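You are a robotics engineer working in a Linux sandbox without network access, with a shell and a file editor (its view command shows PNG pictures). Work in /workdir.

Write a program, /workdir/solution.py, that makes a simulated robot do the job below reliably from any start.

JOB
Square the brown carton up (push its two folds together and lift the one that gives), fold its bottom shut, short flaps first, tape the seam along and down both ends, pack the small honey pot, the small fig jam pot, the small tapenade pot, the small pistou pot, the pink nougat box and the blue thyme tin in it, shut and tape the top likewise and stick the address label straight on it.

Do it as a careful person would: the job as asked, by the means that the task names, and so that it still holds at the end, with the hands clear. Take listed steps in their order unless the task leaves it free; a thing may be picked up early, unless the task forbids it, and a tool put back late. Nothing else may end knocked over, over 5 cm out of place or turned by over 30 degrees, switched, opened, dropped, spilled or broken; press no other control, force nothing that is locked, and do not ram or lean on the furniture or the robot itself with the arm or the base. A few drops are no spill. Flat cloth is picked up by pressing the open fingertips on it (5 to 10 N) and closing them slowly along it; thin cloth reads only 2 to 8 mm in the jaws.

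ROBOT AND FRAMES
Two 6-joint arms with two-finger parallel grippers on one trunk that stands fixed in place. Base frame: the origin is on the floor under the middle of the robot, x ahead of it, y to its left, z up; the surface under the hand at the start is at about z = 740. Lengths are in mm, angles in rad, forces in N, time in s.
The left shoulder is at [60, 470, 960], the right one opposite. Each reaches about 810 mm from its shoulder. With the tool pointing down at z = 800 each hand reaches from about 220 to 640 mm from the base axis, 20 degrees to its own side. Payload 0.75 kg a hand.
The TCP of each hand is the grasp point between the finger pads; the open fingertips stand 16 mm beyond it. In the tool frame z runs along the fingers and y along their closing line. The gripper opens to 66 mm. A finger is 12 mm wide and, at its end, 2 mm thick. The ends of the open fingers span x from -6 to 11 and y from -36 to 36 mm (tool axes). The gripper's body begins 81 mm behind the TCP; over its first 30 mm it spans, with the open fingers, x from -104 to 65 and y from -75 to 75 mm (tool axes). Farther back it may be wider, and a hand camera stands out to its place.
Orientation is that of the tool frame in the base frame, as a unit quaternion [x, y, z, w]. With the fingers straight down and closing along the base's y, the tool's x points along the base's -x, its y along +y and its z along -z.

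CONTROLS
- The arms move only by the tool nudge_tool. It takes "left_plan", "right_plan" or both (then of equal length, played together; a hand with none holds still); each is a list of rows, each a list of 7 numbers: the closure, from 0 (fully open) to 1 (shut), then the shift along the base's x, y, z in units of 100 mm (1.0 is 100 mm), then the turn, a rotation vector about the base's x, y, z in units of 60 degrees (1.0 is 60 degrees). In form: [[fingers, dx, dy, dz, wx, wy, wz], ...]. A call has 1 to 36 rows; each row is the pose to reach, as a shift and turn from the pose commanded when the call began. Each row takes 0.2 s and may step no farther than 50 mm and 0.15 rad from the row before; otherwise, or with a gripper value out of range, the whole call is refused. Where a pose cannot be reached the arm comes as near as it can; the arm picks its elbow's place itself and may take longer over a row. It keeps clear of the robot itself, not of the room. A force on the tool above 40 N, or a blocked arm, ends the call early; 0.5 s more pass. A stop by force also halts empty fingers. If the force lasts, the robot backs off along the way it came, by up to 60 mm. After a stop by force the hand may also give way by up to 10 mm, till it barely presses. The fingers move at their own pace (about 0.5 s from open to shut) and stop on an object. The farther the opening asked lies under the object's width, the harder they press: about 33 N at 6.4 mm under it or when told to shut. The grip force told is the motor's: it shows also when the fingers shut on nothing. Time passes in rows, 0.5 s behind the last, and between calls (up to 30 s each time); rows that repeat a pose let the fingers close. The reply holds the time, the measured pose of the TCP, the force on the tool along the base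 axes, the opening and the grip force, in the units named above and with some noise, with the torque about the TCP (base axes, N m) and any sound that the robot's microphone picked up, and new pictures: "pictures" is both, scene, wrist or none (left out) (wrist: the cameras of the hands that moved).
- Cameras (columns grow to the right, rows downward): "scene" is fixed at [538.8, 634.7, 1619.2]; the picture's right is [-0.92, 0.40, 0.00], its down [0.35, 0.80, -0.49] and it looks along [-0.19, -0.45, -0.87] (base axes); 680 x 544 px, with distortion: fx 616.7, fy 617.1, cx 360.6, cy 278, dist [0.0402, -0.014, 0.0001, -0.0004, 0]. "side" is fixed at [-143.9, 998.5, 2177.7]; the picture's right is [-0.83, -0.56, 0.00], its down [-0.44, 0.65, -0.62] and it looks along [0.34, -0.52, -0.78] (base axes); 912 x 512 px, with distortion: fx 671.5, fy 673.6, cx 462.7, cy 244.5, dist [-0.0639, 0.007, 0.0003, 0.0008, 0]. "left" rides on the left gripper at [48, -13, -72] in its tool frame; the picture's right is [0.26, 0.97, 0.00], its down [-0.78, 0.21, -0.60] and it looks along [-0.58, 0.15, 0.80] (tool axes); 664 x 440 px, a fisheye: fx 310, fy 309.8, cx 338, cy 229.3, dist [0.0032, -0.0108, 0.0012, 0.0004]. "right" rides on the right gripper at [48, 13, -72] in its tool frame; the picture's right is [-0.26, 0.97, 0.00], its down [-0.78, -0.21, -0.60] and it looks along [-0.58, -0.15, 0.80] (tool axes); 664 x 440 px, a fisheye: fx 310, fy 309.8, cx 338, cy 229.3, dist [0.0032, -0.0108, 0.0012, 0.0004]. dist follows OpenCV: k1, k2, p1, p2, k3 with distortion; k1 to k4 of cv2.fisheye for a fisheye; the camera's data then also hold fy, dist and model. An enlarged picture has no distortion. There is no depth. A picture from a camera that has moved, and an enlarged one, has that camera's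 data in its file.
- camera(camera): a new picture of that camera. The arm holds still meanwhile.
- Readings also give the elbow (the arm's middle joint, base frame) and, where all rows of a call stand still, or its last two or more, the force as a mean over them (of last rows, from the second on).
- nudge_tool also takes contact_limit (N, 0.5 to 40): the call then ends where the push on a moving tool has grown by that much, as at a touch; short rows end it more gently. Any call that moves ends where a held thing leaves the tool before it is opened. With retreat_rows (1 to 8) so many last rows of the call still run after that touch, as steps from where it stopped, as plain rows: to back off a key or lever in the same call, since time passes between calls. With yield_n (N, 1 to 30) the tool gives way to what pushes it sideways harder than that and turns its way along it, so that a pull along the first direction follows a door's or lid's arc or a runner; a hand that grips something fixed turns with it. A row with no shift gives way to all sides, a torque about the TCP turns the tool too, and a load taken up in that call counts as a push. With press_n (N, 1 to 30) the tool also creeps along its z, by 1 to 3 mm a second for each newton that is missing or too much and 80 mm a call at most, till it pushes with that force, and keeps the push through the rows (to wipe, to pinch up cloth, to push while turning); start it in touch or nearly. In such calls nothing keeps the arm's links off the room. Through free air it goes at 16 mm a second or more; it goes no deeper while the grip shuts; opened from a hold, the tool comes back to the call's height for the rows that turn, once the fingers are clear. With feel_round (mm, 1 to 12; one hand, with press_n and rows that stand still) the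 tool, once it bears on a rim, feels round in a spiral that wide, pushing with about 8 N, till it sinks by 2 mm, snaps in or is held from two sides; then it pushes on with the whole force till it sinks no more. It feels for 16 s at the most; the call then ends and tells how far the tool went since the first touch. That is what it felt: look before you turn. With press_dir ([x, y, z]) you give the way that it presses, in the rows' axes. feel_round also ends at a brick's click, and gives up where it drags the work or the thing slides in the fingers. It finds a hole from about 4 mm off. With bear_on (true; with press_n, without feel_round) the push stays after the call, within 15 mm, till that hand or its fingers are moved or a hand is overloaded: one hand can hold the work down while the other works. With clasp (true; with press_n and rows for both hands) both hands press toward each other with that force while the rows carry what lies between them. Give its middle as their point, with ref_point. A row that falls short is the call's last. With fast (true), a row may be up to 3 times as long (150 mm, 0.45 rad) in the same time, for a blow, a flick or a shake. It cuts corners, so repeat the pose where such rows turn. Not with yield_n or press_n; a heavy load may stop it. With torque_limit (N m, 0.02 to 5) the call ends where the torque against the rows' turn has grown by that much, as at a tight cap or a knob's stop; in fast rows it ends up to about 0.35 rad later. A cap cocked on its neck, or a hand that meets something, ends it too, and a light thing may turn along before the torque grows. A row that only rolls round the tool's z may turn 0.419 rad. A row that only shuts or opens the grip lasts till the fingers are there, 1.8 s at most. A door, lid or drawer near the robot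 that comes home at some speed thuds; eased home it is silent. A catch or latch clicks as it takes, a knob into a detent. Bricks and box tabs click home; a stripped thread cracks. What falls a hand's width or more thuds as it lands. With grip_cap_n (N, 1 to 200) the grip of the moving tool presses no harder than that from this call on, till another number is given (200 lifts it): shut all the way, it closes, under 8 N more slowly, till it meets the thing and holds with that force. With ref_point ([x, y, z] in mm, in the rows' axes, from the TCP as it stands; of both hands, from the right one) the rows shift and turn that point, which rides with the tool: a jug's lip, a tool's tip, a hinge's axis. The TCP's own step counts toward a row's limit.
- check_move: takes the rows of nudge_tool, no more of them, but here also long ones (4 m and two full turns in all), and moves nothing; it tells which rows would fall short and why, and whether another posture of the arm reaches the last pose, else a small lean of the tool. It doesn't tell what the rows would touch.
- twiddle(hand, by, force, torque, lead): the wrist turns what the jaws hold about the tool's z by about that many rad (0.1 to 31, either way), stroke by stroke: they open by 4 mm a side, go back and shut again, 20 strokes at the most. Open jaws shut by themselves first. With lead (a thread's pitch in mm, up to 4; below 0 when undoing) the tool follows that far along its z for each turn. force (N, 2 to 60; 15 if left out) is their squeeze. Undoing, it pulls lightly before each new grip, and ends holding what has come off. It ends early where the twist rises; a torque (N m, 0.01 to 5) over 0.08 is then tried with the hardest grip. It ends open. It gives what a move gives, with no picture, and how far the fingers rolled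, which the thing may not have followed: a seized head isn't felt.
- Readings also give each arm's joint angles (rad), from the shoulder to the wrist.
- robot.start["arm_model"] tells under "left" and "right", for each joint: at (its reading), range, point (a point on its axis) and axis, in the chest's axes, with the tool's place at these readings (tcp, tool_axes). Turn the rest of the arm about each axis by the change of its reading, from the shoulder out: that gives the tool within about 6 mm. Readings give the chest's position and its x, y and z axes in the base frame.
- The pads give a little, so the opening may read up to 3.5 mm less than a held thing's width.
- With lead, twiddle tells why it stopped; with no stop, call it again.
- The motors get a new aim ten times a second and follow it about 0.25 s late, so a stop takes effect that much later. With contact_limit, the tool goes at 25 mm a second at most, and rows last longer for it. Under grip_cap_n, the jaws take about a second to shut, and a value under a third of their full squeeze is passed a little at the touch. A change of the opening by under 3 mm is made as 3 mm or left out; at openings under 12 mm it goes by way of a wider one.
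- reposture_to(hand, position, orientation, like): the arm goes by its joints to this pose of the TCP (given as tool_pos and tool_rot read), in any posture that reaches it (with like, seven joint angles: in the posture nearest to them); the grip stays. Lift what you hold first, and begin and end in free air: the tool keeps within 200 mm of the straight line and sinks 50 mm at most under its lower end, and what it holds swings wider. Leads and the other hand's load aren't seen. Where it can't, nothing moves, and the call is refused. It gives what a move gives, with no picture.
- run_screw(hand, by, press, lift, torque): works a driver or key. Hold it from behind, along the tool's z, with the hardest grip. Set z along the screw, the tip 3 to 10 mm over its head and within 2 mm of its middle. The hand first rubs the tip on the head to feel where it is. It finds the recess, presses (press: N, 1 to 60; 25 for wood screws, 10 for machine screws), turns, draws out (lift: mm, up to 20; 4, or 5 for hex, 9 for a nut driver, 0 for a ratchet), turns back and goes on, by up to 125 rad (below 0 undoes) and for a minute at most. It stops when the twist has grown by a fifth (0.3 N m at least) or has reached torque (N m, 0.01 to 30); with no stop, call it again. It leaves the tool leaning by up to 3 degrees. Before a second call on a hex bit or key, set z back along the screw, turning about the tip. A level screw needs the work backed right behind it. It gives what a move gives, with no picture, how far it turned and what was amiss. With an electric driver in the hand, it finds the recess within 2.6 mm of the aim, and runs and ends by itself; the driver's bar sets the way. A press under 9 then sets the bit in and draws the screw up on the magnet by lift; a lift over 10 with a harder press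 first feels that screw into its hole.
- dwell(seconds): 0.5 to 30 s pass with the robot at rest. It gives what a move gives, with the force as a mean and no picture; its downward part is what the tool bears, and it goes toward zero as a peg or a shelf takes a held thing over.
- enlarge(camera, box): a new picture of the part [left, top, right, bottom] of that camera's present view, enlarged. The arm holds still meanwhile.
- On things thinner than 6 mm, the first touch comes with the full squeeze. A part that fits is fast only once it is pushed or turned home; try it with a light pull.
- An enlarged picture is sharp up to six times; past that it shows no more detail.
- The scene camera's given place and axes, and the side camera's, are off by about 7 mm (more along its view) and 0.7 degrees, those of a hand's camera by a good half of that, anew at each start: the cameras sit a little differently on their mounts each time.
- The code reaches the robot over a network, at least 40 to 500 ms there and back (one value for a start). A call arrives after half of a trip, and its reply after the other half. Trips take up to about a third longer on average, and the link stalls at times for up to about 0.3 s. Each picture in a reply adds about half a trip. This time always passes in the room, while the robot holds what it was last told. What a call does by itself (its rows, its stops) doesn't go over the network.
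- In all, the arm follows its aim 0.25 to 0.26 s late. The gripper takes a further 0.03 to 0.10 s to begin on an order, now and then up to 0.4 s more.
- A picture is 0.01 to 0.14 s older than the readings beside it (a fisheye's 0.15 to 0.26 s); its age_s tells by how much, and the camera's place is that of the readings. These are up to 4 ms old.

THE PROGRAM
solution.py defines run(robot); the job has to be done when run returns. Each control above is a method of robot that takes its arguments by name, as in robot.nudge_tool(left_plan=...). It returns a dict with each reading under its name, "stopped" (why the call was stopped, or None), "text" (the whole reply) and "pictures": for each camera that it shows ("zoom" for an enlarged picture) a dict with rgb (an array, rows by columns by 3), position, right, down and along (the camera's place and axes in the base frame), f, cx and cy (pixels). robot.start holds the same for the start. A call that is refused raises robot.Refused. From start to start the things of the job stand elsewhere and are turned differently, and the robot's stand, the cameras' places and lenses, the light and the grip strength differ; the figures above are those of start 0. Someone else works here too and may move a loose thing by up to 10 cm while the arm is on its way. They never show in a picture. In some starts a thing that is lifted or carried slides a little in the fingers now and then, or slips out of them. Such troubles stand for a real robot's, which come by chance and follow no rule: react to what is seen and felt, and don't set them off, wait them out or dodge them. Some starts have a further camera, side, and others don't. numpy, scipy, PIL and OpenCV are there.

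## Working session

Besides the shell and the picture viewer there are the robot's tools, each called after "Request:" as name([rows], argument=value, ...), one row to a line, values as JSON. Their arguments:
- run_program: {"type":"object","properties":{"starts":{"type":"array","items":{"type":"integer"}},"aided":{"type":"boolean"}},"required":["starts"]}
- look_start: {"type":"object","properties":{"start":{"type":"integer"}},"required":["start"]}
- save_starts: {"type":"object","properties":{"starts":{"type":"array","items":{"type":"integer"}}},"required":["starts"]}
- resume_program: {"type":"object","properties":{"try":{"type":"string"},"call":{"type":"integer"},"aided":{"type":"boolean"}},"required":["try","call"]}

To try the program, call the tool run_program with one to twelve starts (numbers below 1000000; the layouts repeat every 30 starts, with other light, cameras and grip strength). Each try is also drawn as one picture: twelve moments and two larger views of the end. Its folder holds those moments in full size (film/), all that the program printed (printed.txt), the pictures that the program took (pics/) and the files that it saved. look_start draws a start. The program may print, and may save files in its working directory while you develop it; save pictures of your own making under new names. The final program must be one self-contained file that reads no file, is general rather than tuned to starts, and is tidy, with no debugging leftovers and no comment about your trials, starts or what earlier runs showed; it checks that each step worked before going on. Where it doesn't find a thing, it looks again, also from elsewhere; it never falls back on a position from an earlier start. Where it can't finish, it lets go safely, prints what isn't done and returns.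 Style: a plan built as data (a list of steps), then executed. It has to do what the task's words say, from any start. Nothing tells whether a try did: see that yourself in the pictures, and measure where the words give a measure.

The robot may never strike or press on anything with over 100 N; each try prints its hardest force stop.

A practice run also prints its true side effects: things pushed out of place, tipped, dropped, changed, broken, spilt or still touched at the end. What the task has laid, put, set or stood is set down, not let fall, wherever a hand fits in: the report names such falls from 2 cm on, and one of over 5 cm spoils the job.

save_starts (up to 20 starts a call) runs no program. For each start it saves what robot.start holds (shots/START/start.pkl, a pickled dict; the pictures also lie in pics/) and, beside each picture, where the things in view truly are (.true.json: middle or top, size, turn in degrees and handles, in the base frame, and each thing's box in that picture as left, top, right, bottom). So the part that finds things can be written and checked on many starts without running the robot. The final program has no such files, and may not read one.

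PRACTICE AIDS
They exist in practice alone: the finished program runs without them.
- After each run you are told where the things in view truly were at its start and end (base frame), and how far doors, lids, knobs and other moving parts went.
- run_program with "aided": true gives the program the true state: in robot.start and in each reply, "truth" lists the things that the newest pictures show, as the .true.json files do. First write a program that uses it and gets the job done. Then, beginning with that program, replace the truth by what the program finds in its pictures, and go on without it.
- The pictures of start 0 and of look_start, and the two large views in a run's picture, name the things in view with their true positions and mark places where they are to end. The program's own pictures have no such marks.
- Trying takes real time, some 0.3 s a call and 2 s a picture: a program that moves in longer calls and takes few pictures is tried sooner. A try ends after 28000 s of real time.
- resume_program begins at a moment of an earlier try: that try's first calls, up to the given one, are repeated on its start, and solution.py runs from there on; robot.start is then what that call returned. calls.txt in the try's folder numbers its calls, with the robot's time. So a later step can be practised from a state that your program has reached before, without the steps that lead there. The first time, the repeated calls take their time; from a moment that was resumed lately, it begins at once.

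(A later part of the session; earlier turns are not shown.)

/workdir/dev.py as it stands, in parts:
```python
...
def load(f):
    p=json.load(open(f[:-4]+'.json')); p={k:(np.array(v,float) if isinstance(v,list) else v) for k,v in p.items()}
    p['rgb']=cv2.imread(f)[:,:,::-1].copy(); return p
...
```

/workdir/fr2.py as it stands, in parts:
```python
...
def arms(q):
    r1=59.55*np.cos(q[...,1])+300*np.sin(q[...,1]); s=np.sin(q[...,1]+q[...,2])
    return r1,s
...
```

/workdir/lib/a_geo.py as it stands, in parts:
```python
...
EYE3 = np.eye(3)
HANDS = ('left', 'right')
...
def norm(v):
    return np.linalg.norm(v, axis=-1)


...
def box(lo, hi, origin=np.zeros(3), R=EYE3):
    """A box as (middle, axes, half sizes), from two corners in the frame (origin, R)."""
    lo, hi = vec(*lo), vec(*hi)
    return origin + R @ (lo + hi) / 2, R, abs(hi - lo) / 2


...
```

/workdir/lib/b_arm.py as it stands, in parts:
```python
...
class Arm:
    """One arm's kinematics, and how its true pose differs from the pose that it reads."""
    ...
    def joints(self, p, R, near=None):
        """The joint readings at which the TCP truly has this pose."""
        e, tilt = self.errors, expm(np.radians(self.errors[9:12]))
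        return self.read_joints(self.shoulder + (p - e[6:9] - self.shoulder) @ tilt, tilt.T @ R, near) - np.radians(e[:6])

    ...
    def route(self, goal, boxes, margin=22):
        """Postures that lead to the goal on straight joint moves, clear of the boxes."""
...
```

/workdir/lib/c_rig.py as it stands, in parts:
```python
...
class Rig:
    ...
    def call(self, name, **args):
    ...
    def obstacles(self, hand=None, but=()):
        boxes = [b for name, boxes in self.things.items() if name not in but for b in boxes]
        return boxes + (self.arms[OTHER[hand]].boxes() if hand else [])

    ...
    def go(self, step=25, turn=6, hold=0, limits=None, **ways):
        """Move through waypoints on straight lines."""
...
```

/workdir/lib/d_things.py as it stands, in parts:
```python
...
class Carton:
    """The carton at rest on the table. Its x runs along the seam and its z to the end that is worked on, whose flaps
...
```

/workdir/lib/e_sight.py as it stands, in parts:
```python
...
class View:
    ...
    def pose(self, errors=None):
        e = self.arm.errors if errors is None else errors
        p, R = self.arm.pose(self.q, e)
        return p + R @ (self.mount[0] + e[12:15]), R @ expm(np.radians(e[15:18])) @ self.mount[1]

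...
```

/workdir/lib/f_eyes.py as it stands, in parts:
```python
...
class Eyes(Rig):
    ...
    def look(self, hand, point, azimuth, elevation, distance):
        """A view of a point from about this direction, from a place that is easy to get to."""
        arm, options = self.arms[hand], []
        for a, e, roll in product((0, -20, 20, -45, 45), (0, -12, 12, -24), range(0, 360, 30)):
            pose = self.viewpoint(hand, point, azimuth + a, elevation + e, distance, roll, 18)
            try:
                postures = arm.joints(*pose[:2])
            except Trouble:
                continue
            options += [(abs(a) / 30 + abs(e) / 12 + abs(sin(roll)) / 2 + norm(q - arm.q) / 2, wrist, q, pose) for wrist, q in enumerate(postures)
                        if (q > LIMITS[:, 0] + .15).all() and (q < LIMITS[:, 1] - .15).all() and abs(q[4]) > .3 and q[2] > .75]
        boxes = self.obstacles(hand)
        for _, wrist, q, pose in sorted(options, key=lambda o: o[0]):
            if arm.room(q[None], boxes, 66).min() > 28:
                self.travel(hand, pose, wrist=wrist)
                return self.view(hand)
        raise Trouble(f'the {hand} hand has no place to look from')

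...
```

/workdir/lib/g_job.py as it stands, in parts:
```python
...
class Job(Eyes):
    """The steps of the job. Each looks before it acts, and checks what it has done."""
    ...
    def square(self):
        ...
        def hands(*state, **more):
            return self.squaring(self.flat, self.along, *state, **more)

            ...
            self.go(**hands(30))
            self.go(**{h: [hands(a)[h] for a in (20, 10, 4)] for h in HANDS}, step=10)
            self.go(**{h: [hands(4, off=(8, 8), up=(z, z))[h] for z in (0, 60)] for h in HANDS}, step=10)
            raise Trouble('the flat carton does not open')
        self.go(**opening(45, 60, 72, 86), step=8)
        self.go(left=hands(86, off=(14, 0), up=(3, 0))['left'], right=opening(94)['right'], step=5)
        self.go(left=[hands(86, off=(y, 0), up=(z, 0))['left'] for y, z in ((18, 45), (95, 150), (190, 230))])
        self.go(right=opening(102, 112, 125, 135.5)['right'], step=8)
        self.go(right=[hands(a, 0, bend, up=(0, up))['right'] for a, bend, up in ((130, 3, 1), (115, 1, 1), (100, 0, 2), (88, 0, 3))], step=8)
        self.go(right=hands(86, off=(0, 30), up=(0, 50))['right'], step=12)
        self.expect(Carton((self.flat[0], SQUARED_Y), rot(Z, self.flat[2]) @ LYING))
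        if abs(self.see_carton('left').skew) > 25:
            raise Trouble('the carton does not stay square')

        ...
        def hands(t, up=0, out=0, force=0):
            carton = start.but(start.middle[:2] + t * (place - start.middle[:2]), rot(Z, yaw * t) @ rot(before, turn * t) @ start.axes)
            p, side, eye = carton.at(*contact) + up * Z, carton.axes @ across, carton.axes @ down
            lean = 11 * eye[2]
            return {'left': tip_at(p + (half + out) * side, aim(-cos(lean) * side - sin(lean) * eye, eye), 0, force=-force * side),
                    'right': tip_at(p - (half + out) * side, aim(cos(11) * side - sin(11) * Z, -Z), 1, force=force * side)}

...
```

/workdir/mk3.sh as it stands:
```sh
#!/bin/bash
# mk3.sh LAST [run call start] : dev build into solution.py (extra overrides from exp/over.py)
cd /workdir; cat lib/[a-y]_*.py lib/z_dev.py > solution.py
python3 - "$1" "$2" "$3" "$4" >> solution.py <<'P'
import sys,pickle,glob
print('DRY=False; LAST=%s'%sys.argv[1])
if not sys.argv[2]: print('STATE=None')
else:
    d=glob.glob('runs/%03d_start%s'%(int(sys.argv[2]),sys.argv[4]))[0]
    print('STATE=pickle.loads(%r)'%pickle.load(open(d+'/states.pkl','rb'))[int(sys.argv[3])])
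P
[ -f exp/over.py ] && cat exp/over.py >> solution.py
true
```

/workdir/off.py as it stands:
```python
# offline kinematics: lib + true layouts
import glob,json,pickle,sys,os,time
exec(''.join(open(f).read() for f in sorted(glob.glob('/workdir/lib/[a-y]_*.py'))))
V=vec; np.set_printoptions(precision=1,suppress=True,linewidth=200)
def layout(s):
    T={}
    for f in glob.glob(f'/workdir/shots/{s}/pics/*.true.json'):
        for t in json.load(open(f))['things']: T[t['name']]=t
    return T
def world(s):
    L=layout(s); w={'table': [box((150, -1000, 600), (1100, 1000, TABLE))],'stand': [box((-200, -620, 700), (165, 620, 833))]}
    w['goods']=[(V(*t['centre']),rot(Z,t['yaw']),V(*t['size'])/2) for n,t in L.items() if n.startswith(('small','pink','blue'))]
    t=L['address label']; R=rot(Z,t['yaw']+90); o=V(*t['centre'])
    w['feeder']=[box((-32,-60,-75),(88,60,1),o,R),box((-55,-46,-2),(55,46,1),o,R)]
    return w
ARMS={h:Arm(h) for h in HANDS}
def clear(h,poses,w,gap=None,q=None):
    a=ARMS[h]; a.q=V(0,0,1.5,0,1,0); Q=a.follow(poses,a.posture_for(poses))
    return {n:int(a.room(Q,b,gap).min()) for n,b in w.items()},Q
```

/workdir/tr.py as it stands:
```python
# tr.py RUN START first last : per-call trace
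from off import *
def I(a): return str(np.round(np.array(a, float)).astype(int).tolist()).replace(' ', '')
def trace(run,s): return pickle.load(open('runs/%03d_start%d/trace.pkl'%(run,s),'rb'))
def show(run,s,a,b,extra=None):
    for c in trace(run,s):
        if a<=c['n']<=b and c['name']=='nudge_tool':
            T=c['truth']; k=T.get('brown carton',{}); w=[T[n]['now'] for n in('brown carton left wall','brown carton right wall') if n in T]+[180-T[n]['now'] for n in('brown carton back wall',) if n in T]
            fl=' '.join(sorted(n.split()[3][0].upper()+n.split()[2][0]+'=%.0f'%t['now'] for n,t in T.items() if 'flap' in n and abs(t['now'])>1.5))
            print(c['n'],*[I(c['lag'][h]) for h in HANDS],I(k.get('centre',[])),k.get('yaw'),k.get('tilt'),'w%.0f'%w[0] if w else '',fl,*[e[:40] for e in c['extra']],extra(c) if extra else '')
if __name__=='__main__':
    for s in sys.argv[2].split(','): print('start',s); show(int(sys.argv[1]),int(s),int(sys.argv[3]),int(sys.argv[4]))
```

```bash
cd /workdir; cat > st.py <<'E'
# st.py: load a saved state into an offline Job: g=state(run,start,call)
from off import *
def I(a): return str(np.round(np.array(a, float)).astype(int).tolist()).replace(' ', '')
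def state(run,s,n):
    S=pickle.loads(pickle.load(open('runs/%03d_start%d/states.pkl'%(run,s),'rb'))[n]); g=Job.__new__(Job); arms=S.pop('arms'); g.__dict__.update(S); g.arms={h:Arm(h) for h in HANDS}
    for h in HANDS: g.arms[h].__dict__.update(arms[h])
    if isinstance(g.carton,dict): k=Carton((0,0),EYE3); k.__dict__.update(g.carton); g.carton=k
    return g
E
cat > t19.py <<'E'
from st import *
for s in (24,10):
    g=state(65,s,262); a=g.arms['left']; print(I(np.degrees(a.q)),I(a.pose()[0]),'right',I(g.arms['right'].pose()[0]))
    def tr(hand,pose,wrist):
        goal=a.joints(*pose[:2])[wrist]; print([I(np.degrees(q)) for q in a.route(goal,g.obstacles(hand))],I(pose[0])); print(I(a.pose(np.linspace(a.q,goal,6))[0]))
    g.travel=tr; g.view=lambda h:0
    g.look('left', V(*g.goods['fig jam pot'][:2], 780), 170, 70, 250)
E
python3 t19.py
```

```text
[48,28,66,-1,61,-154] [452,54,989] right [292,-77,1063]
['[62,-62,165,-33,54,-117]'] [207,399,929]
[[452,54,989],[392,113,1030],[331,184,1046],[277,262,1033],[235,336,993],[207,399,929]]
[50,29,64,-7,62,-152] [448,52,989] right [292,-77,1064]
['[68,-70,166,-38,63,-115]'] [196,417,929]
[[448,52,989],[379,113,1041],[312,191,1061],[255,276,1047],[216,355,1001],[196,417,929]]
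```

```bash
cd /workdir
python3 - <<'E'
s=open('lib/g_job.py').read()
s=s.replace("""        self.go(right=[hands(a, 0, bend, up=(0, up))['right'] for a, bend, up in ((130, 3, 1), (115, 1, 1), (100, 0, 2), (88, 0, 3))], step=8)
        self.go(right=hands(86, off=(0, 30), up=(0, 50))['right'], step=12)
""","""        self.call('dwell', seconds=7)
        self.go(right=[hands(a, 0, bend, up=(0, up))['right'] for a, bend, up in ((130, 3, 1), (115, 1, 1), (100, 0, 2), (90, 0, 3), (78, 0, 4))], step=6)
        self.go(right=hands(76, off=(0, 20), up=(0, 50))['right'], step=12)
""")
s=s.replace("skew) > 25:","skew) > 18:")
open('lib/g_job.py','w').write(s)
s=open('lib/c_rig.py').read()
s=s.replace("""                       'card':""","""                       'shoulders': [box((-65, -65, -127), (65, 65, 30), arm.shoulder) for arm in self.arms.values()],
                       'card':""")
open('lib/c_rig.py','w').write(s)
s=open('lib/f_eyes.py').read()
s=s.replace("abs(q[4]) > .3 and q[2] > .75]","abs(q[4]) > .3 and .75 < q[2] < 2.6]")
open('lib/f_eyes.py','w').write(s)
E
./mk3.sh 99; export OMP_NUM_THREADS=1; time python3 dry3.py 2>&1 | cut -c1-230
```

```text
sim 880 s, cpu 26 s
2 r LIMIT 1 5:-6 #13 [[38,61,35,6,79,37],[38,65,37,7,73,36]]
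3 l fig jam pot 1 23:-3 #31 
3 l honey pot 2 23:-1 28:4 #31 
3 l pistou pot 1 17:2 #31 
3 l thyme tin 2 20:5 17:6 #31 
8 r card 1 6:-15 #124 
8 r feeder 1 24:-1 #124 
9 r card 30 6:-36 0:-22 1:-22 2:-22 3:-22 #127 
10 r card 5 6:-42 17:4 3:5 15:5 27:5 #146 
10 r feeder 1 24:-1 #149 
13 l fig jam pot 1 23:3 #176 
13 l honey pot 1 24:7 #176 
13 r feeder 4 10:0 12:2 16:5 7:8 #174 
14 r feeder 2 10:2 12:3 #184 
15 l LIMIT 1 28:-3 #196 [[29,15,128,-15,15,-137],[29,19,129,-20,11,-131]]
19 l LIMIT 3 13:-2 25:-1 14:-1 #265 [[20,5,147,27,17,72],[20,11,147,39,12,59]]
19 l board 30 5:2 6:2 7:2 12:2 13:2 #265 
20 l board 30 5:8 6:8 7:8 13:8 19:8 #283 
23 r stand 30 5:7 6:7 7:7 13:7 19:7 #345 
24 r card 1 6:-15 #360 
24 r feeder 1 24:-1 #363 
25 r card 30 6:-35 5:-20 7:-20 13:-20 19:-20 #363 
26 r card 5 6:-42 17:4 3:5 15:5 27:5 #382 
26 r feeder 1 24:-1 #388 
27 r feeder 30 5:-1 6:-1 13:-1 19:-1 21:-1 #400 
27 r stand 30 16:-10 7:-8 10:-8 12:-8 24:-7 #403 
real	7m35.066s
user	15m2.134s
sys	0m0.713s
```

Request:
run_program(starts=[16,6,13,12], aided=true)

```text
start 16: the program ran to its end; ended at 608 s after 323 calls; force stops 1, the hardest at 40 N; side effects: pc nougat is still touched; picture: runs/066_start16/film.png
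truly, at the start (base frame, mm): brown carton middle [357.0, 73.0, 742.0], turned -86.0 degrees; small honey pot middle [375.0, 471.0, 769.0], turned -14.0 degrees; brown carton inside top [318.0, 70.0, 838.0], turned -86.0 degrees; small fig jam pot middle [461.0, 449.0, 769.0], turned -14.0 degrees; small tapenade pot middle [355.0, 391.0, 769.0], turned -14.0 degrees; small pistou pot middle [440.0, 369.0, 769.0], turned -14.0 degrees; pink nougat box middle [335.0, 312.0, 762.0], turned -14.0 degrees; blue thyme tin middle [420.0, 290.0, 765.0], turned -14.0 degrees; address label middle [431.0, -306.0, 815.0], turned -84.0 degrees; brown carton left wall middle [356.0, 83.0, 749.0], turned to 2.0 degrees (shut 90.0, open 0.0); brown carton back wall middle [370.0, -117.0, 752.0], turned to 178.0 degrees (shut 90.0, open 0.0); brown carton left bottom flap middle [267.0, 77.0, 749.0], turned to 0.0 degrees (shut 90.0, open 0.0); brown carton front bottom flap middle [264.0, 66.0, 742.0], turned to 0.0 degrees (shut 90.0, open 0.0); brown carton left top flap middle [446.0, 89.0, 749.0], turned to 0.0 degrees (shut 90.0, open 0.0); preserves board middle [398.0, 380.0, 744.0], turned -14.0 degrees; brown carton back bottom flap middle [277.0, -123.0, 752.0], turned to 0.0 degrees (shut 90.0, open 0.0)
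truly, at the end (base frame, mm): brown carton middle [402.0, 170.0, 787.0], turned 0.0 degrees; small honey pot middle [474.0, 36.0, 768.0], turned -115.0 degrees; brown carton inside top [402.0, 74.0, 748.0], turned 0.0 degrees; small fig jam pot middle [472.0, 103.0, 768.0], turned -54.0 degrees; small tapenade pot middle [416.0, 33.0, 768.0], turned -5.0 degrees; small pistou pot middle [414.0, 111.0, 768.0], turned -33.0 degrees; pink nougat box middle [376.0, 345.0, 762.0], turned -9.0 degrees; blue thyme tin middle [420.0, 290.0, 765.0], turned -14.0 degrees; address label middle [431.0, -306.0, 815.0], turned -84.0 degrees; preserves board middle [398.0, 380.0, 744.0], turned -14.0 degrees; brown carton front top flap middle [402.0, 169.0, 881.0], turned to 1.3 degrees (shut 90.0, open 0.0); brown carton front bottom flap middle [402.0, 122.0, 742.0], turned to 90.0 degrees (shut 90.0, open 0.0); brown carton back top flap middle [408.0, -23.0, 881.0], turned to -0.1 degrees (shut 90.0, open 0.0); brown carton left top flap middle [298.0, 73.0, 877.0], turned to 0.0 degrees (shut 90.0, open 0.0); brown carton left bottom flap middle [346.0, 75.0, 745.0], turned to 89.8 degrees (shut 90.0, open 0.0); brown carton left wall middle [298.0, 73.0, 787.0], turned to 88.3 degrees (shut 90.0, open 0.0)
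truly, parts that move: brown carton left wall turns from 90 (shut) to 0 (open) degrees: 2 at the start, 2 to 135 on the way, 88.3 at the end; brown carton back wall turns from 90 (shut) to 0 (open) degrees: 178 at the start, 45 to 178 on the way, 91.7 at the end; brown carton left bottom flap turns from 90 (shut) to 0 (open) degrees: 0 at the start, 0 to 125.5 on the way, 89.8 at the end; brown carton front bottom flap turns from 90 (shut) to 0 (open) degrees: 0 at the start, -1.5 to 90.3 on the way, 90 at the end; brown carton left top flap turns from 90 (shut) to 0 (open) degrees: 0 at the start, 0 to 0 on the way, 0 at the end; brown carton back bottom flap turns from 90 (shut) to 0 (open) degrees: 0 at the start, 0 to 90.3 on the way, 90 at the end; brown carton back top flap turns from 90 (shut) to 0 (open) degrees: 0 at the start, -0.1 to 0 on the way, -0.1 at the end; brown carton right bottom flap turns from 90 (shut) to 0 (open) degrees: -0 at the start, -0 to 122.3 on the way, 89.8 at the end
[0] #0 0s calibrate
  gauge [-6.  3. -0.]
[1] #56 84s survey
[2] #62 89s slide_flat
  flat [351,76,4] off [0. 0. 0.]
  flat [358,97,0] off [-2. -3. -0.]
[3] #77 110s square
  carton off [0,4,0,-4] flaps [0,0,0,0] 
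[4] #97 161s tip
  carton off [-2,-1,-1,-1] flaps [0,0,0,0] 
[5] #112 188s fold_short
  carton off [-2,0,0,-2] flaps [66,64,0,0] 
[6] #126 216s swing
  carton off [-4,-2,1,2] flaps [66,64,-1,0] 
[7] #137 234s fold_long
  carton off [-6,11,0,2] flaps [90,90,87,90] 
[8] #171 310s take_gun
  gun off [0,0,0] 0
[9] #182 330s tape
  heard heard: ripheard: ripheard: ripheard: ripheard: rip, rip, ripheard: ripheard: snap [90,90,90,90]
[10] #202 385s put_gun
[11] #208 406s other_end
[12] #208 406s tip
  carton off [0,1,3,0] flaps [0,0,0,0] res 4/8
[13] #223 432s tip
  carton off [7,1,0,-2] flaps [0,0,0,0] 
[14] #238 462s shove
  carton off [1,1,0,-2] flaps [1,0,1,0] 
[15] #247 475s pack
  in [64,-32,-19] -115.0 0
[16] #263 504s pack
  in [67,29,-19] -54.0 0
[17] #280 535s pack
  in [9,-33,-19] 7.0 0
[18] #297 566s pack
  in [9,37,-19] -33.0 0
[19] #314 597s pack
   #323 STOPPED stopped in row 4 (left hand): the force on the tool passed its limit at 40 N (the readings are from after the 
TROUBLE 19 323 a move was stopped: stopped in row 4 (left hand): the force on the tool passed its limit at 40 N (the readings are from after the stop); the commanded pose is now the measured one ['pack', 'go']

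start 6: the program ran to its end; ended at 693 s after 342 calls; force stops 0; side effects: none; picture: runs/066_start6/film.png
truly, at the start (base frame, mm): brown carton middle [490.0, 125.0, 742.0], turned -90.0 degrees; small honey pot middle [494.0, 508.0, 769.0], turned -55.0 degrees; brown carton inside top [450.0, 125.0, 838.0], turned -90.0 degrees; small fig jam pot middle [545.0, 436.0, 769.0], turned -55.0 degrees; small tapenade pot middle [427.0, 461.0, 769.0], turned -55.0 degrees; small pistou pot middle [478.0, 389.0, 769.0], turned -55.0 degrees; pink nougat box middle [360.0, 413.0, 762.0], turned -55.0 degrees; blue thyme tin middle [411.0, 342.0, 765.0], turned -55.0 degrees; address label middle [542.0, -265.0, 815.0], turned -90.0 degrees; brown carton back bottom flap middle [396.0, -65.0, 752.0], turned to 0.0 degrees (shut 90.0, open 0.0); brown carton left bottom flap middle [400.0, 135.0, 749.0], turned to 0.0 degrees (shut 90.0, open 0.0); brown carton front bottom flap middle [396.0, 125.0, 742.0], turned to 0.0 degrees (shut 90.0, open 0.0); brown carton right bottom flap middle [400.0, -75.0, 745.0], turned to -0.0 degrees (shut 90.0, open 0.0); brown carton back wall middle [490.0, -65.0, 752.0], turned to 178.0 degrees (shut 90.0, open 0.0); brown carton left wall middle [490.0, 135.0, 749.0], turned to 2.0 degrees (shut 90.0, open 0.0); brown carton right wall middle [490.0, -75.0, 745.0], turned to 2.0 degrees (shut 90.0, open 0.0)
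truly, at the end (base frame, mm): brown carton middle [394.0, 173.0, 787.0], turned 0.0 degrees; small honey pot middle [473.0, 36.0, 768.0], turned -111.0 degrees; brown carton inside top [394.0, 77.0, 748.0], turned 0.0 degrees; small fig jam pot middle [465.0, 110.0, 768.0], turned -54.0 degrees; small tapenade pot middle [405.0, 39.0, 768.0], turned -1.0 degrees; small pistou pot middle [413.0, 115.0, 768.0], turned -54.0 degrees; pink nougat box middle [337.0, 51.0, 761.0], turned -89.0 degrees; blue thyme tin middle [439.0, 403.0, 765.0], turned -57.0 degrees; address label middle [542.0, -265.0, 815.0], turned -90.0 degrees; preserves board middle [452.0, 425.0, 744.0], turned -55.0 degrees; brown carton front top flap middle [394.0, 172.0, 881.0], turned to 1.1 degrees (shut 90.0, open 0.0); brown carton back top flap middle [401.0, -20.0, 881.0], turned to 0.3 degrees (shut 90.0, open 0.0); brown carton left top flap middle [291.0, 76.0, 877.0], turned to 0.0 degrees (shut 90.0, open 0.0); brown carton front bottom flap middle [394.0, 125.0, 742.0], turned to 90.0 degrees (shut 90.0, open 0.0); brown carton right top flap middle [503.0, 77.0, 877.0], turned to 1.1 degrees (shut 90.0, open 0.0); brown carton right wall middle [504.0, 76.0, 787.0], turned to 88.0 degrees (shut 90.0, open 0.0)
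truly, parts that move: brown carton back bottom flap turns from 90 (shut) to 0 (open) degrees: 0 at the start, -0.1 to 90.3 on the way, 90 at the end; brown carton left bottom flap turns from 90 (shut) to 0 (open) degrees: 0 at the start, 0 to 124.6 on the way, 89.8 at the end; brown carton front bottom flap turns from 90 (shut) to 0 (open) degrees: 0 at the start, -0.9 to 90.4 on the way, 90 at the end; brown carton right bottom flap turns from 90 (shut) to 0 (open) degrees: -0 at the start, -0 to 123.7 on the way, 89.8 at the end; brown carton back wall turns from 90 (shut) to 0 (open) degrees: 178 at the start, 45 to 178 on the way, 92 at the end; brown carton left wall turns from 90 (shut) to 0 (open) degrees: 2 at the start, 2 to 135 on the way, 88 at the end; brown carton right wall turns from 90 (shut) to 0 (open) degrees: 2 at the start, 2 to 135 on the way, 88 at the end; brown carton back top flap turns from 90 (shut) to 0 (open) degrees: 0 at the start, 0 to 0.9 on the way, 0.3 at the end
[0] #0 0s calibrate
  gauge [0.2 0.  0.2]
[1] #56 91s survey
[2] #62 96s slide_flat
  flat [490,125,0] off [0. 0. 0.]
  flat [396,111,0] off [-3.8  0.7  0.2]
[3] #77 120s square
  carton off [-1,4,-1,-4] flaps [0,0,0,0] 
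[4] #97 174s tip
  carton off [0,-1,-1,-2] flaps [0,0,1,0] 
[5] #112 203s fold_short
  carton off [-1,0,0,-2] flaps [66,65,1,0] 
[6] #126 232s swing
  carton off [-4,-4,1,2] flaps [66,65,-1,0] 
[7] #137 252s fold_long
  carton off [-13,12,0,2] flaps [90,90,87,90] 
[8] #171 333s take_gun
  gun off [0,0,0] 0
[9] #182 355s tape
  heard heard: ripheard: ripheard: ripheard: ripheard: rip, rip, ripheard: ripheard: snap [90,90,90,90]
[10] #202 412s put_gun
[11] #208 435s other_end
[12] #208 435s tip
  carton off [3,0,2,0] flaps [0,0,0,0] res 4/8
[13] #222 461s tip
  carton off [6,0,0,-2] flaps [0,0,0,0] 
[14] #237 493s shove
  carton off [0,1,0,-2] flaps [1,0,1,0] 
[15] #246 507s pack
  in [68,-31,-19] -114.0 0
[16] #262 540s pack
  in [68,33,-19] -54.0 0
[17] #279 573s pack
  in [8,-32,-19] 6.0 0
[18] #296 607s pack
  in [16,38,-19] -54.0 0
[19] #313 639s pack
  in [-61,-25,-26] -89.0 0
[20] #331 674s pack
TROUBLE 20 342 the hand missed the thyme tin ['pack']

start 13: the program ran to its end; ended at 786 s after 391 calls; force stops 1, the hardest at 40 N; side effects: pc carton right top is still touched; pc carton front top is still touched; picture: runs/066_start13/film.png
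truly, at the start (base frame, mm): brown carton middle [440.0, 125.0, 742.0], turned -90.0 degrees; small honey pot middle [346.0, 492.0, 769.0], turned -14.0 degrees; brown carton inside top [400.0, 125.0, 838.0], turned -90.0 degrees; small fig jam pot middle [432.0, 471.0, 769.0], turned -14.0 degrees; small tapenade pot middle [326.0, 413.0, 769.0], turned -14.0 degrees; small pistou pot middle [412.0, 391.0, 769.0], turned -14.0 degrees; pink nougat box middle [306.0, 333.0, 762.0], turned -14.0 degrees; blue thyme tin middle [392.0, 312.0, 765.0], turned -14.0 degrees; address label middle [492.0, -265.0, 815.0], turned -90.0 degrees; brown carton back bottom flap middle [346.0, -65.0, 752.0], turned to 0.0 degrees (shut 90.0, open 0.0); brown carton right bottom flap middle [350.0, -75.0, 745.0], turned to -0.0 degrees (shut 90.0, open 0.0); brown carton back wall middle [440.0, -65.0, 752.0], turned to 178.0 degrees (shut 90.0, open 0.0); brown carton left bottom flap middle [350.0, 135.0, 749.0], turned to 0.0 degrees (shut 90.0, open 0.0); brown carton front bottom flap middle [346.0, 125.0, 742.0], turned to 0.0 degrees (shut 90.0, open 0.0); brown carton left wall middle [440.0, 135.0, 749.0], turned to 2.0 degrees (shut 90.0, open 0.0); brown carton back top flap middle [534.0, -65.0, 752.0], turned to 0.0 degrees (shut 90.0, open 0.0)
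truly, at the end (base frame, mm): brown carton middle [420.0, 91.0, 787.0], turned -17.0 degrees; small honey pot middle [446.0, -56.0, 768.0], turned -137.0 degrees; brown carton inside top [391.0, -2.0, 748.0], turned -17.0 degrees; small fig jam pot middle [467.0, 7.0, 768.0], turned -74.0 degrees; small tapenade pot middle [386.0, -42.0, 768.0], turned -12.0 degrees; small pistou pot middle [414.0, 34.0, 768.0], turned -53.0 degrees; pink nougat box middle [317.0, -17.0, 761.0], turned -109.0 degrees; blue thyme tin middle [339.0, 35.0, 764.0], turned -110.0 degrees; address label middle [492.0, -265.0, 815.0], turned -90.0 degrees; brown carton right top flap middle [445.0, -16.0, 829.0], turned to 90.2 degrees (shut 90.0, open 0.0); brown carton front top flap middle [414.0, 72.0, 877.0], turned to 23.5 degrees (shut 90.0, open 0.0); brown carton back top flap middle [357.0, -93.0, 881.0], turned to -0.5 degrees (shut 90.0, open 0.0); brown carton back wall middle [357.0, -92.0, 787.0], turned to 88.1 degrees (shut 90.0, open 0.0); brown carton left top flap middle [331.0, 15.0, 837.0], turned to 80.0 degrees (shut 90.0, open 0.0); brown carton right wall middle [490.0, -32.0, 787.0], turned to 91.9 degrees (shut 90.0, open 0.0); brown carton back bottom flap middle [371.0, -46.0, 742.0], turned to 90.0 degrees (shut 90.0, open 0.0)
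truly, parts that move: brown carton back bottom flap turns from 90 (shut) to 0 (open) degrees: 0 at the start, -0.1 to 90.3 on the way, 90 at the end; brown carton right bottom flap turns from 90 (shut) to 0 (open) degrees: -0 at the start, -0 to 124.4 on the way, 89.8 at the end; brown carton back wall turns from 90 (shut) to 0 (open) degrees: 178 at the start, 45 to 178 on the way, 88.1 at the end; brown carton left bottom flap turns from 90 (shut) to 0 (open) degrees: 0 at the start, 0 to 124.1 on the way, 89.8 at the end; brown carton front bottom flap turns from 90 (shut) to 0 (open) degrees: 0 at the start, -1.2 to 90.4 on the way, 90 at the end; brown carton left wall turns from 90 (shut) to 0 (open) degrees: 2 at the start, 2 to 135 on the way, 88.4 at the end; brown carton back top flap turns from 90 (shut) to 0 (open) degrees: 0 at the start, -0.5 to 1.7 on the way, -0.5 at the end; brown carton right wall turns from 90 (shut) to 0 (open) degrees: 2 at the start, 2 to 91.9 on the way, 91.9 at the end
[0] #0 0s calibrate
  gauge [-3.4  1.1  0.3]
[1] #56 91s survey
[2] #62 96s slide_flat
  flat [437,126,0] off [0. 0. 0.]
  flat [377,111,0] off [-3.3  0.8  0.3]
[3] #77 119s square
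  carton off [-1,3,0,-5] flaps [0,0,0,0] 
[4] #97 174s tip
  carton off [-1,-1,-1,-1] flaps [0,0,0,0] 
[5] #112 203s fold_short
  carton off [-1,0,0,-1] flaps [66,66,1,0] 
[6] #126 232s swing
  carton off [-4,-4,1,2] flaps [65,66,0,0] 
[7] #137 253s fold_long
  carton off [-6,11,0,2] flaps [90,90,87,90] 
[8] #170 331s take_gun
  gun off [0,0,0] 0
[9] #181 353s tape
  heard heard: ripheard: ripheard: ripheard: ripheard: ripheard: rip, rip, ripheard: ripheard: ripheard: snap [90,90,90,90]
[10] #201 410s put_gun
[11] #207 431s other_end
[12] #207 431s tip
  carton off [5,0,2,0] flaps [0,0,0,0] res 4/8
[13] #222 460s tip
  carton off [8,-1,0,-2] flaps [0,0,0,0] 
[14] #236 487s shove
  carton off [2,2,1,-1] flaps [1,0,1,0] 
[15] #245 501s pack
  in [66,-31,-19] -115.0 0
[16] #261 534s pack
  in [71,29,-19] -53.0 0
[17] #278 568s pack
  in [10,-33,-19] 7.0 0
[18] #295 602s pack
  in [12,36,-19] -33.0 0
[19] #312 635s pack
  in [-63,-27,-26] -88.0 0
[20] #330 670s pack
  in [-59,28,-23] -90.0 0
[21] #349 705s fold_short
  carton off [1,-2,0,-1] flaps [58,56,1,0] 
[22] #363 730s shove
  carton off [-7,4,-6,-1] flaps [58,55,-7,0] 
[23] #371 746s fold_long
   #391 STOPPED stopped in row 11 (left hand): the force on the tool passed its limit at 40 N (the readings are from after the
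TROUBLE 23 391 a move was stopped: stopped in row 11 (left hand): the force on the tool passed its limit at 40 N (the readings are from after the stop); the commanded pose is now the measured one ['fold_long', 'go']

start 12: the program ran to its end; ended at 550 s after 288 calls; force stops 0; side effects: none; picture: runs/066_start12/film.png
truly, at the start (base frame, mm): brown carton middle [407.0, 124.0, 742.0], turned -80.0 degrees; small honey pot middle [304.0, 417.0, 769.0], turned 68.0 degrees; brown carton inside top [368.0, 117.0, 838.0], turned -80.0 degrees; small fig jam pot middle [337.0, 498.0, 769.0], turned 68.0 degrees; small tapenade pot middle [380.0, 386.0, 769.0], turned 68.0 degrees; small pistou pot middle [413.0, 468.0, 769.0], turned 68.0 degrees; pink nougat box middle [456.0, 356.0, 762.0], turned 68.0 degrees; blue thyme tin middle [489.0, 437.0, 765.0], turned 68.0 degrees; address label middle [446.0, -258.0, 815.0], turned -87.0 degrees; brown carton left bottom flap middle [317.0, 118.0, 749.0], turned to 0.0 degrees (shut 90.0, open 0.0); brown carton front bottom flap middle [315.0, 107.0, 742.0], turned to 0.0 degrees (shut 90.0, open 0.0); brown carton back bottom flap middle [347.0, -80.0, 752.0], turned to 0.0 degrees (shut 90.0, open 0.0); brown carton left wall middle [405.0, 134.0, 749.0], turned to 2.0 degrees (shut 90.0, open 0.0); brown carton right bottom flap middle [353.0, -89.0, 745.0], turned to -0.0 degrees (shut 90.0, open 0.0); preserves board middle [397.0, 427.0, 744.0], turned 68.0 degrees; brown carton back wall middle [440.0, -63.0, 752.0], turned to 178.0 degrees (shut 90.0, open 0.0)
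truly, at the end (base frame, mm): brown carton middle [395.0, 175.0, 787.0], turned 0.0 degrees; brown carton inside top [395.0, 78.0, 748.0], turned 0.0 degrees; small fig jam pot middle [469.0, 109.0, 768.0], turned 69.0 degrees; small tapenade pot middle [320.0, 437.0, 769.0], turned 69.0 degrees; small pistou pot middle [413.0, 468.0, 769.0], turned 68.0 degrees; pink nougat box middle [456.0, 356.0, 762.0], turned 68.0 degrees; blue thyme tin middle [489.0, 437.0, 765.0], turned 68.0 degrees; address label middle [446.0, -258.0, 815.0], turned -87.0 degrees; preserves board middle [397.0, 427.0, 744.0], turned 68.0 degrees; brown carton front top flap middle [395.0, 174.0, 881.0], turned to 1.0 degrees (shut 90.0, open 0.0); brown carton back top flap middle [402.0, -18.0, 881.0], turned to 0.4 degrees (shut 90.0, open 0.0); brown carton left top flap middle [292.0, 77.0, 877.0], turned to 0.0 degrees (shut 90.0, open 0.0); brown carton front bottom flap middle [395.0, 127.0, 742.0], turned to 90.1 degrees (shut 90.0, open 0.0); brown carton back wall middle [402.0, -19.0, 787.0], turned to 92.0 degrees (shut 90.0, open 0.0); brown carton left wall middle [292.0, 77.0, 787.0], turned to 88.0 degrees (shut 90.0, open 0.0); brown carton left bottom flap middle [340.0, 79.0, 746.0], turned to 89.9 degrees (shut 90.0, open 0.0)
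truly, parts that move: brown carton left bottom flap turns from 90 (shut) to 0 (open) degrees: 0 at the start, 0 to 125.1 on the way, 89.9 at the end; brown carton front bottom flap turns from 90 (shut) to 0 (open) degrees: 0 at the start, -1.1 to 90.3 on the way, 90.1 at the end; brown carton back bottom flap turns from 90 (shut) to 0 (open) degrees: 0 at the start, -1.2 to 90.3 on the way, 90.1 at the end; brown carton left wall turns from 90 (shut) to 0 (open) degrees: 2 at the start, 2 to 135 on the way, 88 at the end; brown carton right bottom flap turns from 90 (shut) to 0 (open) degrees: -0 at the start, -0 to 124.3 on the way, 89.9 at the end; brown carton back wall turns from 90 (shut) to 0 (open) degrees: 178 at the start, 45 to 178 on the way, 92 at the end; brown carton back top flap turns from 90 (shut) to 0 (open) degrees: 0 at the start, 0 to 1.2 on the way, 0.4 at the end; brown carton right top flap turns from 90 (shut) to 0 (open) degrees: -0 at the start, -0 to 1.1 on the way, 1.1 at the end
[0] #0 0s calibrate
  gauge [ 2.1  0.6 -0.1]
[1] #56 83s survey
[2] #62 88s slide_flat
  flat [409,125,10] off [0. 0. 0.]
  flat [356,120,1] off [-3.9 -0.3  0.9]
[3] #77 110s square
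  carton off [0,2,0,-4] flaps [0,0,0,0] 
[4] #97 161s tip
  carton off [0,0,-2,-3] flaps [0,0,0,0] 
[5] #112 189s fold_short
  carton off [-1,0,0,-2] flaps [66,65,-1,-1] 
[6] #126 216s swing
  carton off [-2,-1,1,2] flaps [66,65,0,-1] 
[7] #137 236s fold_long
  carton off [-4,13,1,2] flaps [90,90,87,90] 
[8] #170 311s take_gun
  gun off [0,0,0] 0
[9] #181 331s tape
  heard heard: rip, ripheard: ripheard: ripheard: rip, rip, ripheard: ripheard: snap [90,90,90,90]
[10] #201 386s put_gun
[11] #207 406s other_end
[12] #207 406s tip
  carton off [1,0,2,0] flaps [0,0,0,0] res 4/8
[13] #222 434s tip
  carton off [9,-1,0,-2] flaps [0,0,0,0] 
[14] #236 459s shove
  carton off [3,4,0,-2] flaps [1,0,1,0] 
[15] #245 472s pack
  in [64,-31,-19] -12.0 0
[16] #261 501s pack
  in [71,30,-19] 69.0 0
[17] #278 533s pack
TROUBLE 17 288 the hand missed the tapenade pot ['pack']
```

```bash
cd /workdir
cat > t20.py <<'E'
from tr import *
for s,name in ((16,'pink nougat box'),(6,'blue thyme tin'),(12,'small tapenade pot')):
    print(s); T=trace(66,s)
    for c in T[-13:]:
        t=c['truth'].get(name); print(c['n'],c['name'][:6],'%.0f'%c['t'],I(c['pose']['left'][0]),t and I(t['centre']), t and '%.0f'%norm(V(*t['centre'])-c['pose']['left'][0]))
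show(66,13,363,391,lambda c:I(c['pose']['left'][0])+I(c['pose']['right'][0])+' %.1f %.1f'%(c['gap']['left'],c['gap']['right']))
E
python3 t20.py
```

```text
16
311 nudge_ 592 [407,110,785] [335,312,762] 216
312 nudge_ 596 [393,107,995] [335,312,762] 316
313 dwell 597 [393,107,996] [335,312,762] 317
314 camera 597 [393,107,996] [335,312,762] 317
315 nudge_ 598 [395,106,996] [335,312,762] 318
316 repost 600 [296,319,944] [335,312,762] 187
317 dwell 601 [295,319,944] [335,312,762] 186
318 camera 601 [295,319,944] [335,312,762] 186
319 nudge_ 602 [295,319,944] [335,312,762] 186
320 repost 604 [334,333,837] [335,312,762] 78
321 nudge_ 605 [328,334,803] [376,346,762] 64
322 nudge_ 606 [328,335,802] [376,346,762] 63
323 nudge_ 608 [333,334,785] [376,345,762] 50
6
330 dwell 674 [361,59,975] [411,341,765] 355
331 camera 674 [361,59,975] [411,341,765] 355
332 nudge_ 675 [361,58,979] [411,341,765] 358
333 repost 677 [378,345,943] [411,341,765] 181
334 dwell 678 [378,347,944] [411,341,765] 182
335 camera 678 [378,347,944] [411,341,765] 182
336 nudge_ 680 [378,347,944] [411,341,765] 182
337 repost 682 [428,349,843] [411,342,765] 80
338 nudge_ 683 [429,348,810] [439,400,765] 69
339 nudge_ 684 [429,349,809] [439,400,765] 68
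340 nudge_ 685 [428,350,779] [439,400,765] 53
341 nudge_ 691 [427,350,777] [440,401,765] 54
342 nudge_ 693 [428,350,839] [439,403,765] 92
12
276 nudge_ 532 [454,106,983] [380,386,769] 360
277 dwell 533 [454,106,985] [380,386,769] 362
278 camera 533 [454,106,985] [380,386,769] 362
279 nudge_ 535 [453,106,985] [380,386,769] 361
280 repost 537 [350,391,944] [380,386,769] 178
281 dwell 538 [350,391,944] [380,386,769] 178
282 camera 538 [350,391,944] [380,386,769] 178
283 repost 540 [382,388,852] [327,430,769] 108
284 nudge_ 541 [380,388,820] [327,430,769] 84
285 nudge_ 542 [379,388,818] [327,430,769] 82
286 nudge_ 544 [380,383,792] [327,430,769] 74
287 nudge_ 548 [375,388,786] [327,431,769] 67
288 nudge_ 550 [379,387,844] [320,437,769] 108
366 [4,5,0] [1,0,5] [403,70,787] -6.0 90 w88 Bf=90 Bl=90 Br=90 Tf=-10 Tl=55 Tr=58 [402,90,813][313,85,923] 65.7 0.0
367 [-1,1,-2] [1,0,5] [403,70,787] -6.0 90 w88 Bf=90 Bl=90 Br=90 Tf=-10 Tl=55 Tr=58 [397,111,837][313,85,923] 65.7 0.0
372 [1,1,-6] [1,1,7] [412,94,787] -16.0 90 w88 Bf=90 Bl=90 Tf=-4 Tl=55 Tr=58 [304,144,1052][312,87,925] 65.7 65.7
375 [2,1,-4] [-1,-1,0] [412,94,787] -16.0 90 w88 Bb=90 Tl=55 Tr=58 [304,144,1053][388,-49,913] 65.7 65.9
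376 [1,1,-4] [10,-5,8] [410,94,787] -17.0 90 w88 Bb=90 Br=90 Tl=78 Tr=89 [304,144,1054][399,-52,847] 65.7 64.9
377 [1,0,-3] [10,-5,8] [410,94,787] -17.0 90 w88 Bb=90 Br=90 Tl=78 Tr=89 [304,143,1054][399,-52,846] 32.8 64.9
380 [-1,0,0] [11,-4,7] [411,94,787] -17.0 90 w88 Bb=90 Tf=-2 Tl=78 Tr=90 [310,93,914][400,-51,846] 32.8 65.3
381 [0,0,0] [11,-4,7] [411,94,787] -17.0 90 w88 Bb=90 Tl=78 Tr=90 [312,93,913][400,-51,846] 0.0 65.1
382 [-1,0,1] [11,-4,7] [411,94,787] -17.0 90 w88 Bb=90 Tl=78 Tr=90 [301,12,874][400,-51,846] 0.0 65.1
383 [0,1,1] [11,-4,7] [411,94,787] -17.0 90 w88 Bb=90 Br=90 Tl=78 Tr=90 [305,43,903][400,-51,846] 0.0 65.1
384 [0,1,0] [11,-4,7] [411,94,787] -17.0 90 w88 Bb=90 Br=90 Tl=78 Tr=90 [306,43,903][400,-51,846] 26.0 65.1
385 [-2,-3,-1] [11,-4,7] [411,94,787] -17.0 90 w88 Bb=90 Br=90 Tl=78 Tr=90 [246,30,930][400,-51,846] 26.0 65.1
386 [-3,-3,0] [11,-4,7] [411,94,787] -17.0 90 w88 Bb=90 Br=90 Tl=78 Tr=90 [245,30,930][400,-51,846] 65.9 65.1
391 [10,7,83] [12,-4,7] [420,91,787] -17.0 90 w92 Bb=90 Tf=24 Tl=80 Tr=90 [422,32,927][401,-51,846] 65.9 65.7
```

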